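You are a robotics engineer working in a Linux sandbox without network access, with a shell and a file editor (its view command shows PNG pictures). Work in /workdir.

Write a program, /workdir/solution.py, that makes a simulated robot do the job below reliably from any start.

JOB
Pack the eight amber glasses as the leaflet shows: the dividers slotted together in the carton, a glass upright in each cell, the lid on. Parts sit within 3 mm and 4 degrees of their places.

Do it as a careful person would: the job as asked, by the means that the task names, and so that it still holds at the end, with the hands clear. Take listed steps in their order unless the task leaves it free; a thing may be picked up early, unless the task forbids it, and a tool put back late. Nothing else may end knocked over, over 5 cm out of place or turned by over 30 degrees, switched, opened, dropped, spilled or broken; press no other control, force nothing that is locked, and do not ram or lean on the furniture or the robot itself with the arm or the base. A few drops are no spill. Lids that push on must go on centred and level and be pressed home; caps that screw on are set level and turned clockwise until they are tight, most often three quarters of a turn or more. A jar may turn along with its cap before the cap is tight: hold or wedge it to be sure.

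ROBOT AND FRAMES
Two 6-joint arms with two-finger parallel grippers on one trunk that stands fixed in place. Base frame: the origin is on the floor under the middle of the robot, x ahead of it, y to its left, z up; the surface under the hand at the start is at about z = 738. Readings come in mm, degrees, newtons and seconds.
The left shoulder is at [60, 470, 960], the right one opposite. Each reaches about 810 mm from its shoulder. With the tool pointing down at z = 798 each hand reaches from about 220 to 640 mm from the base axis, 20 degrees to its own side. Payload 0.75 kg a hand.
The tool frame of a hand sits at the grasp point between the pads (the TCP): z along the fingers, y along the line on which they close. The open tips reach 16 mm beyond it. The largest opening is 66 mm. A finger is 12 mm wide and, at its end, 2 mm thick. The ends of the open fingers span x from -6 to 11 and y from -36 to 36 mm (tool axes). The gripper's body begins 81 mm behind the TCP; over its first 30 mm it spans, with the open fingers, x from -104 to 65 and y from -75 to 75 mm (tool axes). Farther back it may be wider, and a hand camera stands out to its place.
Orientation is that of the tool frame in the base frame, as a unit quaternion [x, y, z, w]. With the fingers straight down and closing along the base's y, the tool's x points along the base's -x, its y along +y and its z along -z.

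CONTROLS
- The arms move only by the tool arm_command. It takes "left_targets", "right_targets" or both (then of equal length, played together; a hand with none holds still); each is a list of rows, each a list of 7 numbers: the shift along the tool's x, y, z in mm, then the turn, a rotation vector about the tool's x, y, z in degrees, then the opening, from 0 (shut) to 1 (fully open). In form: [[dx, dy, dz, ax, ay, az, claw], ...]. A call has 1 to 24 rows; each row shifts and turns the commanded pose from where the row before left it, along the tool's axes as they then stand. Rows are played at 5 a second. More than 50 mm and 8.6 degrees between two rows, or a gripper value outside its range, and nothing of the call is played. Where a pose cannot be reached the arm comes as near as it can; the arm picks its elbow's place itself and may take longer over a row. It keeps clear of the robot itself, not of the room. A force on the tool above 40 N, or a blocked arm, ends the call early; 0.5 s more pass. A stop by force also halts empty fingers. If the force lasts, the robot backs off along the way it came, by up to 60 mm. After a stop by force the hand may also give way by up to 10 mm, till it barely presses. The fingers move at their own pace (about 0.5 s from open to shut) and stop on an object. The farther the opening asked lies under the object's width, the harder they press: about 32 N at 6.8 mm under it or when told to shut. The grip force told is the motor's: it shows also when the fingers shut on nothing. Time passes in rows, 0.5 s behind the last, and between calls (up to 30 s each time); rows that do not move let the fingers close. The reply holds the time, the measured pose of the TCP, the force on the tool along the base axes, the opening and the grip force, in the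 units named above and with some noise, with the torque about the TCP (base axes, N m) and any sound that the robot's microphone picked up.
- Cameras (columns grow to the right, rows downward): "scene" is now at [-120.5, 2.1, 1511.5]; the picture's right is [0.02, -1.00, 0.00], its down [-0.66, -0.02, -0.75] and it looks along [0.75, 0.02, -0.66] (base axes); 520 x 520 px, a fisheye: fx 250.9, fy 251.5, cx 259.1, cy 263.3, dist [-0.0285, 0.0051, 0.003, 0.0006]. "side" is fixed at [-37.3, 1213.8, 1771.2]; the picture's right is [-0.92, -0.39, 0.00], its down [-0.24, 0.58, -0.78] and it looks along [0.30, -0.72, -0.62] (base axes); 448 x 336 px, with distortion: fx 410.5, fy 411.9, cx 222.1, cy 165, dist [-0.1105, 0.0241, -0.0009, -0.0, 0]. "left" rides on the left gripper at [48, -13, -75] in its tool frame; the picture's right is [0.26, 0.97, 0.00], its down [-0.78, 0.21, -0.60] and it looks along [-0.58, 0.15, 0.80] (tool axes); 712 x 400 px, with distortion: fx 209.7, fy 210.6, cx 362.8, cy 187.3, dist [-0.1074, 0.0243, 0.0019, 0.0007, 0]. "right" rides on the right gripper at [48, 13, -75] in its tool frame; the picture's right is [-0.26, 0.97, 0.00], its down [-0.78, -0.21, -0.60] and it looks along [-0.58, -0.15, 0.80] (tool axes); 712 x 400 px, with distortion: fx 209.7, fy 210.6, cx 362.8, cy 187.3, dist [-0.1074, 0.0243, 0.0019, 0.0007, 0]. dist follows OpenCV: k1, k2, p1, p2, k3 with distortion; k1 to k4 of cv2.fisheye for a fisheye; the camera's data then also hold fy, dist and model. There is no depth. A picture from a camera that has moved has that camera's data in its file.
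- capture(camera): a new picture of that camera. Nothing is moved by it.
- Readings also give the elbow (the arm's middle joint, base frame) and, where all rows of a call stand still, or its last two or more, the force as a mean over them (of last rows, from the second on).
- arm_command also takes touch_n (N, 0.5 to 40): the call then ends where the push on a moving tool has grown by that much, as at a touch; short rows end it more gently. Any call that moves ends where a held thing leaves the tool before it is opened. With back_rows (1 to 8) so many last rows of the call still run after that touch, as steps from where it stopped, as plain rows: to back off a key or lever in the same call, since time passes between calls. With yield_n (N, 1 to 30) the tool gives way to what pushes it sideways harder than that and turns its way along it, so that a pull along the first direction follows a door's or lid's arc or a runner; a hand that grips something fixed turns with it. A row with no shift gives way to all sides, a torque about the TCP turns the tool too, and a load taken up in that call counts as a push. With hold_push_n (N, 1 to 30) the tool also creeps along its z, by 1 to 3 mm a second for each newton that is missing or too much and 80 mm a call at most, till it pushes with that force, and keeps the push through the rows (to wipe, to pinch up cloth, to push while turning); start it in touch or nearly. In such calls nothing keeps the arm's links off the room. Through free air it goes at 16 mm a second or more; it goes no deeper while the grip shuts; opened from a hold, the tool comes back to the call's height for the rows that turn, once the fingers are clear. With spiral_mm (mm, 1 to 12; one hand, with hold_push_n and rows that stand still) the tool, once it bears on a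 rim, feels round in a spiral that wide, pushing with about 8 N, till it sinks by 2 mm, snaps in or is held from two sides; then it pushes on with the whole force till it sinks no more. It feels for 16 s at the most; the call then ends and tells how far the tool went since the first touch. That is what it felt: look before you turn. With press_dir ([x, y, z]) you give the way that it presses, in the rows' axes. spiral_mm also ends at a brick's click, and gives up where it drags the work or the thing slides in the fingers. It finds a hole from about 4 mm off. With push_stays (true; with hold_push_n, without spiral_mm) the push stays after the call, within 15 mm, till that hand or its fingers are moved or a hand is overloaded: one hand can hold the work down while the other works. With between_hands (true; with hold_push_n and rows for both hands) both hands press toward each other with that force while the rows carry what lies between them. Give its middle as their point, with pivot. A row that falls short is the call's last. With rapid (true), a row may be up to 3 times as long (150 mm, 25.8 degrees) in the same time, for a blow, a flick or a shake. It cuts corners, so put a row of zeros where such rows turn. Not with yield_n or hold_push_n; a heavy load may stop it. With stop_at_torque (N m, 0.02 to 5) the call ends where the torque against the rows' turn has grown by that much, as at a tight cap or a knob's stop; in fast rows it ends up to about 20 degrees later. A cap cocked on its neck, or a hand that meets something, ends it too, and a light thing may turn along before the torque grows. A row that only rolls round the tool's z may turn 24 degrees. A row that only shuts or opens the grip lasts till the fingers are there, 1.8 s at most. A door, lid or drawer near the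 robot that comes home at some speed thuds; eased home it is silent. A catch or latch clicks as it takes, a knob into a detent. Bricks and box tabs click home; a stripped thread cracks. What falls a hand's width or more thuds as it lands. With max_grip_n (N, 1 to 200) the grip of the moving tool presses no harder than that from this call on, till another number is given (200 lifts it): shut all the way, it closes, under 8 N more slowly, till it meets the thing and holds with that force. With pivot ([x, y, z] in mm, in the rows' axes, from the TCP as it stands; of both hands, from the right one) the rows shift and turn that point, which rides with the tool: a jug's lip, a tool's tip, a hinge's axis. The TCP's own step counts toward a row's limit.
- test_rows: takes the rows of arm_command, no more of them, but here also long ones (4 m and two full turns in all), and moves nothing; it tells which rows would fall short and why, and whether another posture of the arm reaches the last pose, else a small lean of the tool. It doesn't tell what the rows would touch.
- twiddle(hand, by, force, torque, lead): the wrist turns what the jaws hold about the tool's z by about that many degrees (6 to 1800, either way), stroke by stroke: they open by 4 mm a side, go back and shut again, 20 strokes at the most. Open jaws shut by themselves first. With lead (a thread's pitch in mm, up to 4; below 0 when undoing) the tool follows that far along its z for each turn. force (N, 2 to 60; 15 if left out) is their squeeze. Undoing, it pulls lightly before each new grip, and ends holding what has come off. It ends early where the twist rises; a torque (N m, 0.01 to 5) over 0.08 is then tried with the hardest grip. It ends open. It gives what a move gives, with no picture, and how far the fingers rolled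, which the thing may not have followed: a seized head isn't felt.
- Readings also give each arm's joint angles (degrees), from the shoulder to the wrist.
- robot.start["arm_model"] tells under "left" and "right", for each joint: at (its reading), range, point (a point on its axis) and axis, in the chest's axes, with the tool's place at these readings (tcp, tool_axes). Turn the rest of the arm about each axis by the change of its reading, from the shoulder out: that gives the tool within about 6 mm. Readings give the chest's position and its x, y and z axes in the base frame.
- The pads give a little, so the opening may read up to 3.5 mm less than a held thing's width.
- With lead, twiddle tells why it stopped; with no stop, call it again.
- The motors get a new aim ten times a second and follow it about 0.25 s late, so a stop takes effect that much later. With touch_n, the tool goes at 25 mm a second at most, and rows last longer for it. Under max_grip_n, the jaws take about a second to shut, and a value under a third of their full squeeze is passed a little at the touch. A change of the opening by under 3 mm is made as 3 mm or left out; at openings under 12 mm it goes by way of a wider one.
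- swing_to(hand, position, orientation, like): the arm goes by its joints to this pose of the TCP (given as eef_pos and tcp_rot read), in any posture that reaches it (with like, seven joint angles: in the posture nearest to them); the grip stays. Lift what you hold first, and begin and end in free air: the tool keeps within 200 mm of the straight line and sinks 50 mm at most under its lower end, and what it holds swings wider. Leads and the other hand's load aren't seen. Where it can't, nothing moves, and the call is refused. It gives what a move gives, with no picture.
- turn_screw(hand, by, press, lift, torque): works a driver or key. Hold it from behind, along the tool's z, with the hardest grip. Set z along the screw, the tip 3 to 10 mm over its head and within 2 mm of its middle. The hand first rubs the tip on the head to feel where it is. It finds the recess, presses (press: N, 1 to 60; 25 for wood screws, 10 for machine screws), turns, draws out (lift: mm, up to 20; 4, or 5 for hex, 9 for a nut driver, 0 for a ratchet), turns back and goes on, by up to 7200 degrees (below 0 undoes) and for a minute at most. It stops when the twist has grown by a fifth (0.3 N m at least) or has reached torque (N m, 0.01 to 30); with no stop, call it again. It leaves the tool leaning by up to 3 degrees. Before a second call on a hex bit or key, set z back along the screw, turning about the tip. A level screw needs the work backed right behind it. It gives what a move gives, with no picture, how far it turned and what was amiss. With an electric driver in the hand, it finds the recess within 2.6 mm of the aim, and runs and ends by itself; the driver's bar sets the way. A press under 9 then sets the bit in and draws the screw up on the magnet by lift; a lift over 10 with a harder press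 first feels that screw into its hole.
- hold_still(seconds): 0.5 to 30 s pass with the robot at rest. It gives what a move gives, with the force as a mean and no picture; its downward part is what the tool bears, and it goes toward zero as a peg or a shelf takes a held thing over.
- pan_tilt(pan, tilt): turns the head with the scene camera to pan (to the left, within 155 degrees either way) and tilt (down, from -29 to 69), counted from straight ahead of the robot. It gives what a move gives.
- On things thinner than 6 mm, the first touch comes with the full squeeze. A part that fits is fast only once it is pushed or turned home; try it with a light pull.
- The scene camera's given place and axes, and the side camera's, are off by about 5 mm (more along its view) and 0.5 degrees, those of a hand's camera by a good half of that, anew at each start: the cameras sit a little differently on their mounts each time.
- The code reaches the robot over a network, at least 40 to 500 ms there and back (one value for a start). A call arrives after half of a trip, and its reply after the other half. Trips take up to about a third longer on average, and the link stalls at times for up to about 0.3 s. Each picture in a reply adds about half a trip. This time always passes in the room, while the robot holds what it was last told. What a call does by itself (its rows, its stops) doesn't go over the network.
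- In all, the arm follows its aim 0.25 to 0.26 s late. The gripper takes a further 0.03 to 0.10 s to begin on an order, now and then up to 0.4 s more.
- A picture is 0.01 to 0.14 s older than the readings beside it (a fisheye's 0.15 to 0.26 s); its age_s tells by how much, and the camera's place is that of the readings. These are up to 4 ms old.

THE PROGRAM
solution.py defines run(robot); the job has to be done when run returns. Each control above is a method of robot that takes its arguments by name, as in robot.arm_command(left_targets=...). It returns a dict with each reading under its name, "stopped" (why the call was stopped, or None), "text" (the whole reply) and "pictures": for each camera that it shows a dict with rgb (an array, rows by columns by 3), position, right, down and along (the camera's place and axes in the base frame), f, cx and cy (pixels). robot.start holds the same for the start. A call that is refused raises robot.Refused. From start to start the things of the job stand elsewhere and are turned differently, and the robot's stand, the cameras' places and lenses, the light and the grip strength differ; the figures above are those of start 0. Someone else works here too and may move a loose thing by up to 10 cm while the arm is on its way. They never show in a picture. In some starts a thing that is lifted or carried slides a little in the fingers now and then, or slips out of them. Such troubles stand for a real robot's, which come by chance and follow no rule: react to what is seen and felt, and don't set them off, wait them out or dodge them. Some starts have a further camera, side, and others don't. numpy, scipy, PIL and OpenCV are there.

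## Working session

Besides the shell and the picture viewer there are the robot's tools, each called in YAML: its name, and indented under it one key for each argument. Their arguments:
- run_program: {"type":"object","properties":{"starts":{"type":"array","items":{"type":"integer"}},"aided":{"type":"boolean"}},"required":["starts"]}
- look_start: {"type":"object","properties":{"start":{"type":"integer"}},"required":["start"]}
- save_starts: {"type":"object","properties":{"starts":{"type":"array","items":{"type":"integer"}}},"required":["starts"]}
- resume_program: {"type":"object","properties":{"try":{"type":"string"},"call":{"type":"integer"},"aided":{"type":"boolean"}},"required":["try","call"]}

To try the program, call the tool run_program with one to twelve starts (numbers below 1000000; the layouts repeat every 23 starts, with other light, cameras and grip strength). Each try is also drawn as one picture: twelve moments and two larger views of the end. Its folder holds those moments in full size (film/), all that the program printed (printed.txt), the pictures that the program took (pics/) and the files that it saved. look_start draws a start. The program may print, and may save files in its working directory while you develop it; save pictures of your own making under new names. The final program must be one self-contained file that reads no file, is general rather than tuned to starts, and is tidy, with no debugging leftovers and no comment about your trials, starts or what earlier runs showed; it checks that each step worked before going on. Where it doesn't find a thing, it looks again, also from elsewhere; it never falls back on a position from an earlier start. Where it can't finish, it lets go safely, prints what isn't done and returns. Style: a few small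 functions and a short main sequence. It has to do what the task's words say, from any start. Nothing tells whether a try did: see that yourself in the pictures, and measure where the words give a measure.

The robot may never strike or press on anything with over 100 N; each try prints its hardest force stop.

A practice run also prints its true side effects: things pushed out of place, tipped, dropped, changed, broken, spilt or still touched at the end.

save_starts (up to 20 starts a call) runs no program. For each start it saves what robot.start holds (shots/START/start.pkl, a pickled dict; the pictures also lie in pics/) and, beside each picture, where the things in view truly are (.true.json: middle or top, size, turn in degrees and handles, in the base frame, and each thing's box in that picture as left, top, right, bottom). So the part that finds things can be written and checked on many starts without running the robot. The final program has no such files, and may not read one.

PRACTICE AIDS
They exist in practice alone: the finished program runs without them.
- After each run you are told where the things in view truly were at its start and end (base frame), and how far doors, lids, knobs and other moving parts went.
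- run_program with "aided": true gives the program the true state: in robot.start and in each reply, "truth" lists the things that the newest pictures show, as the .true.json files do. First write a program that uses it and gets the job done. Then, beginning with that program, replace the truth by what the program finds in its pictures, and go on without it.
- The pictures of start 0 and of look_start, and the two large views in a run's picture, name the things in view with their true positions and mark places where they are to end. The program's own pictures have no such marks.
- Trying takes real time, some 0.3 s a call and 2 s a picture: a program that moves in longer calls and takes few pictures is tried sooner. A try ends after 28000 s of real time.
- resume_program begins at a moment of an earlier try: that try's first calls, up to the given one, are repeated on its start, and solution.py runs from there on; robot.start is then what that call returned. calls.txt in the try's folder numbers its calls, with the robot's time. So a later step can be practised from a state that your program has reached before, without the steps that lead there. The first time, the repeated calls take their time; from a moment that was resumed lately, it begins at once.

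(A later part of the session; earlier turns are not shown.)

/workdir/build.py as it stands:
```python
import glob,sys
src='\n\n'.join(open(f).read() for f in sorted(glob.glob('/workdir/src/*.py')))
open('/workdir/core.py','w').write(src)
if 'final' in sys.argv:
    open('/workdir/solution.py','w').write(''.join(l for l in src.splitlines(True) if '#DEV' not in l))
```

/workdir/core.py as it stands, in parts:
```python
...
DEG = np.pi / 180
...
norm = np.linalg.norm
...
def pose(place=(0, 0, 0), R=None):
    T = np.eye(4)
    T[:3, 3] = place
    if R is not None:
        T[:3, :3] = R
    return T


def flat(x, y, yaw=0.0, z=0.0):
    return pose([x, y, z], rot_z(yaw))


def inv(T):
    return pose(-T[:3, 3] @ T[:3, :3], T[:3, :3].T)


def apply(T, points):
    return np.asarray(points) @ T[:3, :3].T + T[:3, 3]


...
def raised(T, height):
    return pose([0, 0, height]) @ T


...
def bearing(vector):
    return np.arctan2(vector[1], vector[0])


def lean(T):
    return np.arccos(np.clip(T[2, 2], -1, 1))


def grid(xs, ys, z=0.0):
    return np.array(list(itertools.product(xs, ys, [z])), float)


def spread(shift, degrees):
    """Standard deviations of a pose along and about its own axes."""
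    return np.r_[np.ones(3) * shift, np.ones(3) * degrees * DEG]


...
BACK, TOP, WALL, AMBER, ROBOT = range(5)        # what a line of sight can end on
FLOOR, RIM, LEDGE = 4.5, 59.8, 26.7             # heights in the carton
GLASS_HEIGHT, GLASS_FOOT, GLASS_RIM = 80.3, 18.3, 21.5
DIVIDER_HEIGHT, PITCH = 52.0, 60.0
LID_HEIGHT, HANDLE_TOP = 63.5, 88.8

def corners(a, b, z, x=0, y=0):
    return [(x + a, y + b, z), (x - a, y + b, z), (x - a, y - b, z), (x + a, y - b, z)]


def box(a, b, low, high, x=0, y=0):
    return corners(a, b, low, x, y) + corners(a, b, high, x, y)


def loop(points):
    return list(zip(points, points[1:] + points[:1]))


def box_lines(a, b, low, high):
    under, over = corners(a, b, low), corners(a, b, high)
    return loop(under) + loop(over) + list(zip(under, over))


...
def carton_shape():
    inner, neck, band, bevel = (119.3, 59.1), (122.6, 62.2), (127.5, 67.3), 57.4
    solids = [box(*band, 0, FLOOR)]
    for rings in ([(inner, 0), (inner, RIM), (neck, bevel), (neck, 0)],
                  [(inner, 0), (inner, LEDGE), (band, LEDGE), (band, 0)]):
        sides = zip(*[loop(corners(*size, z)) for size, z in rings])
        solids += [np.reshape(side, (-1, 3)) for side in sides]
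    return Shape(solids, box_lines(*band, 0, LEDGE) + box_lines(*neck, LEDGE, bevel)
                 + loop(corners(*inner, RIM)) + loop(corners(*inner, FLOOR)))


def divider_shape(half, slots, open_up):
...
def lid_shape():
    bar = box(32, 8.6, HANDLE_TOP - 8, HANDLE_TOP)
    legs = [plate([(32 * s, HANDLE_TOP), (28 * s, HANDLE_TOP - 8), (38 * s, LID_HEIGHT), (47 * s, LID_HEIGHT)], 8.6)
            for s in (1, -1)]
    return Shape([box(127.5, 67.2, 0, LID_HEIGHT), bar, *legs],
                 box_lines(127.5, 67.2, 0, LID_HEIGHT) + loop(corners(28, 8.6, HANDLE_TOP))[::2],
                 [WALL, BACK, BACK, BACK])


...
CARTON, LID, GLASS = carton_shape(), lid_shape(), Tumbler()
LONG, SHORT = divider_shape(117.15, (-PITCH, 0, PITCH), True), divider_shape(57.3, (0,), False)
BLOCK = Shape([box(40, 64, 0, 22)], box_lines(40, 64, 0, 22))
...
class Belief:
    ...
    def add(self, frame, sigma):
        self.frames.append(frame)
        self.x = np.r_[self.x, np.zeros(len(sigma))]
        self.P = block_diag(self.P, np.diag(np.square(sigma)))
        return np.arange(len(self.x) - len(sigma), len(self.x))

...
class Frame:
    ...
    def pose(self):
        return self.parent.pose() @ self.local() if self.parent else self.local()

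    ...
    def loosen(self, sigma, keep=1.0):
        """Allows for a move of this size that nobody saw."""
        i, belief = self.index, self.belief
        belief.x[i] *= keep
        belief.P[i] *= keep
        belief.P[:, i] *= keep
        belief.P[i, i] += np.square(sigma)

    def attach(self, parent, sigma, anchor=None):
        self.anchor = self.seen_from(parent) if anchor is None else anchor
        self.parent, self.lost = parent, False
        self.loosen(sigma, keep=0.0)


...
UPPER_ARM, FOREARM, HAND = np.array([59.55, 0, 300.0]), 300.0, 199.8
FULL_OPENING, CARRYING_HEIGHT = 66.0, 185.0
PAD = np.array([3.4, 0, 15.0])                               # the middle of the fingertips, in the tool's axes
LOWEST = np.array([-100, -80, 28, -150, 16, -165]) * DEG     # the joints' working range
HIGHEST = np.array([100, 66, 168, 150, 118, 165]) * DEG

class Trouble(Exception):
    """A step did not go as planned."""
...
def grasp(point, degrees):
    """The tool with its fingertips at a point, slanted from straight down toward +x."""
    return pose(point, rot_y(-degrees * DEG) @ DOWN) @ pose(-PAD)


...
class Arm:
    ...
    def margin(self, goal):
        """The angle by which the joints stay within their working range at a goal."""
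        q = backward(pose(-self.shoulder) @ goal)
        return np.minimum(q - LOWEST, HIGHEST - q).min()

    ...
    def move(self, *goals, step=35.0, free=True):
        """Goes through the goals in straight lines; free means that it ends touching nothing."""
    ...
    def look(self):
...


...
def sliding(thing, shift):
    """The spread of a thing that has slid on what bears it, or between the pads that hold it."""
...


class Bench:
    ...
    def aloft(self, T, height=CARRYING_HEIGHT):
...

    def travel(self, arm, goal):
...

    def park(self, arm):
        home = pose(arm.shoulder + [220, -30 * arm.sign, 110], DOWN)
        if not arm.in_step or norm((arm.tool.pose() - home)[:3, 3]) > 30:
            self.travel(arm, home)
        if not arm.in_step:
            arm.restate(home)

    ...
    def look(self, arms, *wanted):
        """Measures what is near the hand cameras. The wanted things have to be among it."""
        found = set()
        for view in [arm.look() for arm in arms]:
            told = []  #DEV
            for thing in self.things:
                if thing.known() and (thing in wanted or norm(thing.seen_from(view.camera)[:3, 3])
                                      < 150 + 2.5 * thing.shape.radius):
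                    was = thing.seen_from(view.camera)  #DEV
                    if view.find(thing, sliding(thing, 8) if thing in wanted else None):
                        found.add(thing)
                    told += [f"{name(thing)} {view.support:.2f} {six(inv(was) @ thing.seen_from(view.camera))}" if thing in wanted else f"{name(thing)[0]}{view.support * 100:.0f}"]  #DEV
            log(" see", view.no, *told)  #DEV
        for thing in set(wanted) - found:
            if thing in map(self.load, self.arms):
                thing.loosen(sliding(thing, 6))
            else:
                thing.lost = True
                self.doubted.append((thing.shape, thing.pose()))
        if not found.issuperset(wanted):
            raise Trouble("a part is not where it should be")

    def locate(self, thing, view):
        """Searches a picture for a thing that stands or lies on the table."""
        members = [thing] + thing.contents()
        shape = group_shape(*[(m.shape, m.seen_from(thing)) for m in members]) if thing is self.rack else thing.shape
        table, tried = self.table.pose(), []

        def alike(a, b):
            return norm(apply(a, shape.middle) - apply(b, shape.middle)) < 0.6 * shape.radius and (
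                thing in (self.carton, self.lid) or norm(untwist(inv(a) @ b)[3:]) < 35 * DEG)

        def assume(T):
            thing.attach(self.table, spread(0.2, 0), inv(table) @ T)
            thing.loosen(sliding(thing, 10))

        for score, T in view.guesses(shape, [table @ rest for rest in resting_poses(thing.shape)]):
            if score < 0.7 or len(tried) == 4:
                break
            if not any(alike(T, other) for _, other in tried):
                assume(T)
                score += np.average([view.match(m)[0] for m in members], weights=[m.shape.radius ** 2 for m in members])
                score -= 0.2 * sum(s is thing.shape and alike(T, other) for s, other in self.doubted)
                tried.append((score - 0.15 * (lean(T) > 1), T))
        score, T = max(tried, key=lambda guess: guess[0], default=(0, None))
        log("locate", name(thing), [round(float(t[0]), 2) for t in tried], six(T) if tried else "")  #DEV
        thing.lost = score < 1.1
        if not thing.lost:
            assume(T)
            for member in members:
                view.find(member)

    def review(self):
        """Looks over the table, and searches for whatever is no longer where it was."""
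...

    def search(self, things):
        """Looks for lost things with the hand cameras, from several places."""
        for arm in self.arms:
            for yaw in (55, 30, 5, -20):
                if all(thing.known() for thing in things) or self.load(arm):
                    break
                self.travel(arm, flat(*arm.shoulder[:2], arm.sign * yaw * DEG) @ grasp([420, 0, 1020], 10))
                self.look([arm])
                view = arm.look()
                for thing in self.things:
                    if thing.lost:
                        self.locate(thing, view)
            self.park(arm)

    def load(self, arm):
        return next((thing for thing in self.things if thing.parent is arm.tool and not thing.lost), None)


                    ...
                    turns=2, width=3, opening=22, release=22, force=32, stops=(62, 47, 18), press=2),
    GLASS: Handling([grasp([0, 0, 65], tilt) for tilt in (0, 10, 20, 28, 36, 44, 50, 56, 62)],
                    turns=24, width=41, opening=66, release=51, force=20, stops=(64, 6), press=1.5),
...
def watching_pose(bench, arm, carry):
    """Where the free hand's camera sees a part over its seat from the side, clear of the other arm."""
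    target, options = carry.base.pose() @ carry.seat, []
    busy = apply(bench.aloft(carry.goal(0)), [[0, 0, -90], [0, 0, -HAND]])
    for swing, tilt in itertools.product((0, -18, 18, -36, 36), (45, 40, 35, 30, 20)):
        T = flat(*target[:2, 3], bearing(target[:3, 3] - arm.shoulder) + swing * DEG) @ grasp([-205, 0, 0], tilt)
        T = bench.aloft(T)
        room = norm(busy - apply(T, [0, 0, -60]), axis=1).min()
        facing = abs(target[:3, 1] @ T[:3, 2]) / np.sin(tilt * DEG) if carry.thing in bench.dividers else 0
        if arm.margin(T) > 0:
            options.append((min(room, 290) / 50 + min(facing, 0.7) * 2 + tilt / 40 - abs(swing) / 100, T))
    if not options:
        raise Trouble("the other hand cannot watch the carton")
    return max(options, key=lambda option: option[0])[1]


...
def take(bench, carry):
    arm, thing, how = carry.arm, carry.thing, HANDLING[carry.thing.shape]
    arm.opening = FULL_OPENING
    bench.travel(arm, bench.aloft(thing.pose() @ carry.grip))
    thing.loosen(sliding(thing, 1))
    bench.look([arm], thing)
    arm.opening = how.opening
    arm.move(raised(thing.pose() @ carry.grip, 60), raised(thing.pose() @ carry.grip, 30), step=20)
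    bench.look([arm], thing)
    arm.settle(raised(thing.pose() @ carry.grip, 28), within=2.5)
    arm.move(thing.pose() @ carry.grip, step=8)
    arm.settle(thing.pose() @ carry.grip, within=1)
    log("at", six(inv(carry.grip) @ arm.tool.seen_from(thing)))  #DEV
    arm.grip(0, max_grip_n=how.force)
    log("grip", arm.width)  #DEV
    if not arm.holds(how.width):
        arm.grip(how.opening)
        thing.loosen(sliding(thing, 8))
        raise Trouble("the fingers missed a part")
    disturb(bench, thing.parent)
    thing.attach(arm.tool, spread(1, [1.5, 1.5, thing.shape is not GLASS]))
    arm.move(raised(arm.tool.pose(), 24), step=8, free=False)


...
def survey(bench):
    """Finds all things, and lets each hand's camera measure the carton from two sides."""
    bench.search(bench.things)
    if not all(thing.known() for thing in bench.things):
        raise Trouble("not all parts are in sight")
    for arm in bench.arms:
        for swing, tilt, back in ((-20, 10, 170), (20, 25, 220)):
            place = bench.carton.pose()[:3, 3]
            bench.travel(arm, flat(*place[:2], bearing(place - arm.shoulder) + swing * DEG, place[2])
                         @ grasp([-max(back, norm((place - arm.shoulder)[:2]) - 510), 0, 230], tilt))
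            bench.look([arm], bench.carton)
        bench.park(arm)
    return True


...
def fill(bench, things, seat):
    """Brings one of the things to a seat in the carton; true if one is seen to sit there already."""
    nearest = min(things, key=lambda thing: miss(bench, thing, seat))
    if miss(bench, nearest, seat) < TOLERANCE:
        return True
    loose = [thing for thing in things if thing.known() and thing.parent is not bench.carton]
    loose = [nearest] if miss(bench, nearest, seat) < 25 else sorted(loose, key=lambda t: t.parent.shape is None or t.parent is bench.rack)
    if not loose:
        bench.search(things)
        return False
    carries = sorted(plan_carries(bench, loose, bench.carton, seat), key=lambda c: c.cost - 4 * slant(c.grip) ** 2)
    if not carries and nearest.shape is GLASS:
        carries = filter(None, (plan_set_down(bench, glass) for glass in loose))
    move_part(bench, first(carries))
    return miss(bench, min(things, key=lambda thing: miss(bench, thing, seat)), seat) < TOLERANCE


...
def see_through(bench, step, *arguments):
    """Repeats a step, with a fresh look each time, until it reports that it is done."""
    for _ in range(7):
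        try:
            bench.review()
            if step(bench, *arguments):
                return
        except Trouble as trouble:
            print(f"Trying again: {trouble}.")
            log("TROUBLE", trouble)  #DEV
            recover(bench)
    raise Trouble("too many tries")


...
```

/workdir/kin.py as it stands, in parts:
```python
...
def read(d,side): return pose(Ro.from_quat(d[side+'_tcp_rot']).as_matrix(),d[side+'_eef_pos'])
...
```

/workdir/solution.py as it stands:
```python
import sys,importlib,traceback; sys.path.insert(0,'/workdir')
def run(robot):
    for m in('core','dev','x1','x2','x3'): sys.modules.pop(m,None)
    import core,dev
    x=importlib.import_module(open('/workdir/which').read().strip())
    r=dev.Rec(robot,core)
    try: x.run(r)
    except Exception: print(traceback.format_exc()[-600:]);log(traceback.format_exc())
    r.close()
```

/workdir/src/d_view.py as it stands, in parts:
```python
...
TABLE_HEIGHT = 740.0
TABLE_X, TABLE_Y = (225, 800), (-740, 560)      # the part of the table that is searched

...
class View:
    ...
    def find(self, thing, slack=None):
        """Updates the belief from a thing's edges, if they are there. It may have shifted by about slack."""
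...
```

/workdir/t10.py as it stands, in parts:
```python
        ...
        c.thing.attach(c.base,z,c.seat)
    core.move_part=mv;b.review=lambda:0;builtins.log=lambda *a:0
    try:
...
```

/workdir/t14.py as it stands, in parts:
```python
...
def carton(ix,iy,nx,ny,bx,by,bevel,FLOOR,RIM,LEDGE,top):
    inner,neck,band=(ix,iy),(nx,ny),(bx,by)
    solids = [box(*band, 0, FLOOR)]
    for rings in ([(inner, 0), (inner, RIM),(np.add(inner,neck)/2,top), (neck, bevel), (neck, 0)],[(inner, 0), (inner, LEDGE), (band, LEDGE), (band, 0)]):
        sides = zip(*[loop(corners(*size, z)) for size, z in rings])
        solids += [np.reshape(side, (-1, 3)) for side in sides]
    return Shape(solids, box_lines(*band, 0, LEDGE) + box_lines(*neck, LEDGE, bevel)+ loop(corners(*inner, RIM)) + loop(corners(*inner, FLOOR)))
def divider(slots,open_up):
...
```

```bash
cd /workdir && export OPENBLAS_NUM_THREADS=1 && cat > ed.py <<'EOF'
import glob
def sub(f,a,b):
    f=glob.glob(f'/workdir/src/{f}_*')[0]
    s=open(f).read(); assert s.count(a)==1,(f,a,s.count(a)); open(f,'w').write(s.replace(a,b))
def between(f,a,b,new):
    f=glob.glob(f'/workdir/src/{f}_*')[0]
    s=open(f).read(); assert s.count(a)==1,(f,a); i=s.index(a); j=s.index(b,i+len(a)) if b else len(s); open(f,'w').write(s[:i]+new+s[j:])
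EOF
python3 - <<'EOF'
from ed import *
sub('b','FLOOR, RIM, LEDGE = 4.5, 59.8, 26.7','FLOOR, RIM, LEDGE = 4.0, 60.0, 26.7')
sub('b','80.3, 18.3, 21.5','80.0, 18.7, 21.5')
sub('b','(119.3, 59.1), (122.6, 62.2), (127.5, 67.3), 57.4','(118.4, 58.4), (122.4, 62.4), (127.1, 67.1), 58.2')
sub('b','[(inner, 0), (inner, RIM), (neck, bevel), (neck, 0)]','[(inner, 0), (inner, bevel), (np.add(inner, 2), RIM), (neck, bevel), (neck, 0)]')
sub('b','loop(corners(*inner, RIM))','loop(corners(*inner, bevel))')
sub('b','divider_shape(117.15,','divider_shape(117.4,')
sub('b','divider_shape(57.3,','divider_shape(57.5,')
sub('b','63.5, 88.8','64.0, 89.3')
sub('b','box(127.5, 67.2, 0','box(127.2, 67.4, 0');sub('b','box_lines(127.5, 67.2, 0','box_lines(127.2, 67.4, 0')
sub('d','(225, 800)','(225, 860)')
sub('e','[-100, -80, 28,','[-100, -38, 28,');sub('e','[100, 66, 168,','[100, 66, 161,')
sub('f','[220, -30 * arm.sign, 110]','[220, 20 * arm.sign, 110]')
sub('f','''                    if view.find(thing, sliding(thing, 8) if thing in wanted else None):
''','''                    adrift = thing in wanted and not (thing is self.carton and thing in found)
                    if view.find(thing, sliding(thing, 8) if adrift else None):
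''')
sub('f','''        thing.lost = score < 1.1
        if not thing.lost:
            assume(T)
            for member in members:
''','''        if score > 1.1:
            assume(T)
        else:
            thing.attach(self.table, spread(0, 0), inv(table) @ last_seen)
        thing.lost = score < 1.1 or view.camera is self.head and lean(T) > 1
        if not thing.lost:
            for member in members:
''')
sub('f','table, tried = self.table.pose(), []','table, last_seen, tried = self.table.pose(), thing.pose(), []')
between('f','    def search(self','    def load(','''    def lookout(self, arm, place, swing):
        """A tool pose from which the hand's camera overlooks a place."""
        aim = flat(*place[:2], bearing(place - arm.shoulder) + swing * DEG, self.table.pose()[2, 3])
        poses = [aim @ grasp([-back, 0, 230], tilt) for back, tilt in (
            (60, 5), (100, 15), (140, 25), (200, 35), (260, 40), (20, 0), (340, 45))]
        return next((T for T in poses if arm.margin(T) > 0), None)

    def search(self, thing):
        """Looks for a lost thing with the hand cameras: where it was last seen, then all over the table."""
        last_seen = apply(thing.pose(), thing.shape.middle)
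        places = sorted(grid([380, 620], [-450, -150, 100, 350]), key=lambda place: norm((place - last_seen)[:2]))
        for place in [last_seen] + places:
            arm, other = sorted(self.arms, key=lambda a: (bool(self.load(a)), norm(a.shoulder - place)))
            T = self.lookout(arm, place, 0)
            if thing.lost and T is not None:
                self.park(other)
                self.travel(arm, T)
                self.locate(thing, *self.look([arm]))

''')
sub('f','''        found = set()
        for view in [arm.look() for arm in arms]:
''','''        found, views = set(), [arm.look() for arm in arms]
        for view in views:
''')
sub('f','''            raise Trouble("a part is not where it should be")
''','''            raise Trouble("a part is not where it should be")
        return views
''')
sub('g','(0, -18, 18, -36, 36)','(0, -18, 18, -36, 36, -54, 54)')
sub('g','''        if arm.margin(T) > 0:
''','''        wrist = apply(T, [0, 0, -HAND]) - arm.shoulder
        if arm.margin(T) > 0 and wrist[1] * arm.sign > -30:
''')
sub('g','44, 50, 56, 62)]','44, 50, 56, 62, 68, 74)]')
between('h','    arm.opening = FULL_OPENING\n    bench.travel','    bench.look([arm], thing)\n    arm.settle','''    arm.opening = FULL_OPENING
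    overviews = [bench.aloft(thing.pose() @ carry.grip @ pose([0, 0, -back])) for back in (130, 70, 0)]
    bench.travel(arm, next((T for T in overviews if arm.margin(T) > 0), overviews[-1]))
    thing.loosen(sliding(thing, 1))
    bench.look([arm], thing)
    arm.opening = how.opening
    arm.move(bench.aloft(thing.pose() @ carry.grip, 125), raised(thing.pose() @ carry.grip, 30), step=20)
''')
sub('i','''    bench.search(bench.things)
''','')
sub('i','''    if not loose:
        bench.search(things)
        return False
''','''    if not loose:
        raise Trouble("a part is not in sight")
''')
sub('i','''            bench.review()
''','''            bench.review()
            for thing in bench.things:
                bench.search(thing)
''')
EOF
python3 build.py; sed -i 's/b.review=lambda:0;/b.review=lambda:0;core.recover=lambda b:0;/' t10.py; timeout 550 python3 t10.py 2>&1 | cut -c1-230
```

```text
0 7s Gl0:0.8 Cr0:0.9(315,-60,90) lr0:1.3 sr10:2.3 sr10:2.3 sr10:1.7 gl36:1.7 gl36:1.8 gl28:1.7 gl20:1.4 gl28:1.7 gl20:1.6 gl0:1.3 gl0:1.3 lr0:0.8
1 5s lr0:1.3 sr10:2.4 sr15:2.3 sr15:1.6 gr44:2.1 gl44:2.0 gl44:2.2 gl44:2.4 gl28:1.8 gl28:1.9 gl28:1.9 gr20:2.0 lr20:1.0
2 6s lr0:1.3 sr10:2.2 sr10:2.2 sr10:1.6 gl44:1.9 gl36:1.7 gl28:1.6 gr36:2.1 gl36:1.9 gr10:1.6 gl20:1.6 gl10:1.6 lr0:0.9
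3 6s Gl28:1.2 Cr0:1.2(315,-60,-90) lr0:1.3 sr10:2.3 sr10:2.3 sr15:1.6 gl36:1.8 gr36:1.9 gl10:1.3 gl10:1.3 gl28:1.9 gr36:2.2 gl0:1.3 gl56:5.2 lr0:1.0
4 7s Gl0:0.8 Cl15:1.1(315,-60,-90) lr0:1.3 sr10:2.3 sr10:2.3 sr15:1.7 gl36:1.6 gl36:1.6 gl10:1.3 gl10:1.3 gl28:1.7 gl10:1.8 gl0:1.4 gl0:1.3 lr5:0.9
5 6s Cr0:0.9(375,-120,0) lr0:1.3 sr10:2.2 sr10:2.2 sr10:1.6 gl50:2.3 gl44:1.7 gl44:2.0 gl28:1.8 gl36:1.6 gr10:1.3 gl20:1.5 gr10:1.6 lr0:1.0
6 7s Gl10:0.9 Cr0:1.3(315,-45,-90) lr0:1.3 sr10:2.3 sr10:2.3 sr15:1.6 gl44:2.0 gl28:1.5 gl10:1.3 gl10:1.3 gl28:1.8 gr36:2.1 gl0:1.3 gl0:1.3 lr0:0.9
7 5s lr5:1.5 sr10:2.2 sr10:2.2 sr15:1.5 gr36:1.9 gl44:2.2 gl28:1.7 gl20:1.4 gr44:3.2 gl44:2.4 gl28:1.7 gl10:1.5 lr0:0.9
8 6s Cr0:0.9(315,-60,90) lr0:1.3 sr10:2.3 sr10:2.3 sr15:1.7 gl36:1.7 gl36:1.7 gl10:1.3 gl0:1.3 gl28:1.8 gl20:1.5 gl0:1.3 gl0:1.3 lr0:0.9
9 6s Cr0:1.0(315,-105,-90) lr0:1.3 sr10:2.2 sr10:2.3 sr15:1.6 gl44:2.0 gl36:1.6 gl28:1.5 gl20:1.4 gl36:2.3 gl28:1.6 gl10:1.5 gl0:1.3 lr0:0.9
10 6s Cr0:0.9(315,-60,90) lr0:1.3 sr10:2.2 sr10:2.3 sr10:1.7 gl44:2.0 gl28:1.6 gr36:2.0 gl20:1.4 gl28:1.6 gl20:1.5 gl0:1.3 gl0:1.3 lr5:0.9
11 6s Cl15:0.9(315,-60,90) lr0:1.3 sr10:2.2 sr10:2.3 sr15:1.6 gl36:1.8 gr36:2.0 gl10:1.3 gl10:1.3 gl28:1.7 gr10:1.5 gl0:1.3 gl0:1.3 lr0:0.9
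12 7s Gl20:1.0 Cr0:0.8(375,-90,-120) lr0:1.3 sr10:2.4 sr10:2.4 sr10:1.8 gl44:1.9 gl36:1.7 gl28:1.6 gr10:1.4 gl28:1.8 gl20:1.6 gl10:1.6 gl10:1.6 lr0:0.8
13 6s Cr0:1.0(390,-60,-165) lr0:1.3 sr10:2.3 sr10:2.2 sr15:1.6 gl36:1.7 gl28:1.7 gl28:1.8 gr10:1.6 gl20:1.6 gr28:1.9 gl10:1.5 gl10:1.6 lr0:1.0
14 6s Cl15:1.0(315,-90,90) lr10:1.5 sr15:2.3 sr20:2.7 sr25:2.2 gl44:2.1 gl28:1.5 gl10:1.5 gl0:1.3 gl36:2.2 gl20:1.8 gl10:1.5 gl0:1.3 lr5:1.0
15 8s Gl10:0.9 Gl0:0.8 Cr0:0.9(315,-60,90) lr0:1.3 sr10:2.3 sr15:2.3 sr15:1.6 gl36:1.6 gl20:1.4 gl20:1.5 gl0:1.3 gl28:1.7 gl20:1.5 gl0:1.4 gl0:1.3 lr0:0.9
16 6s Cr0:0.9(315,-60,90) lr0:1.3 sr10:2.3 sr15:2.2 sr15:1.6 gl36:1.6 gl20:1.5 gl10:1.3 gr28:1.7 gr50:2.9 gl10:1.8 gl0:1.3 gl0:1.3 lr0:0.8
17 6s Cr0:1.0(315,-60,90) lr0:1.3 sr10:2.3 sr10:2.3 sr15:1.7 gl36:1.6 gl20:1.5 gl10:1.3 gl10:1.3 gl28:1.6 gl20:1.5 gl0:1.3 gl0:1.3 lr0:0.9
18 5s lr0:1.3 sr10:2.3 sr10:2.3 sr15:1.7 gl44:1.9 gr50:2.4 gl36:1.8 gl28:1.8 gl28:1.7 gl20:1.5 gl20:1.5 gl20:1.9 lr0:0.9
19 6s Cr0:0.8(315,-90,-90) lr0:1.3 sr10:2.3 sr10:2.3 sr15:1.6 gl44:1.8 gl28:1.5 gl10:1.5 gl10:1.3 gr28:1.9 gl20:1.6 gl10:1.5 gl0:1.3 lr15:1.2
20 6s Cr0:1.0(375,-90,-180) lr0:1.4 sr15:2.2 sr10:2.2 sr15:1.5 gl44:1.7 gl36:1.7 gl28:1.6 gl20:1.6 gr28:1.7 gr36:1.9 gr10:1.3 gl10:1.5 lr5:1.0
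21 6s Cl0:0.9(315,-60,-90) lr0:1.3 sr10:2.2 sr10:2.2 sr15:1.5 gl36:1.6 gl28:1.5 gr36:1.9 gl20:1.4 gl28:1.6 gl20:1.6 gl0:1.3 gl0:1.3 lr0:0.9
22 7s Gl28:1.2 Cr0:1.0(375,-90,0) lr0:1.3 sr10:2.1 sr10:2.2 sr15:1.5 gl50:2.0 gl36:1.6 gl28:1.5 gl20:1.6 gr36:2.0 gl20:1.5 gr10:1.3 gl10:1.5 lr0:0.9
```

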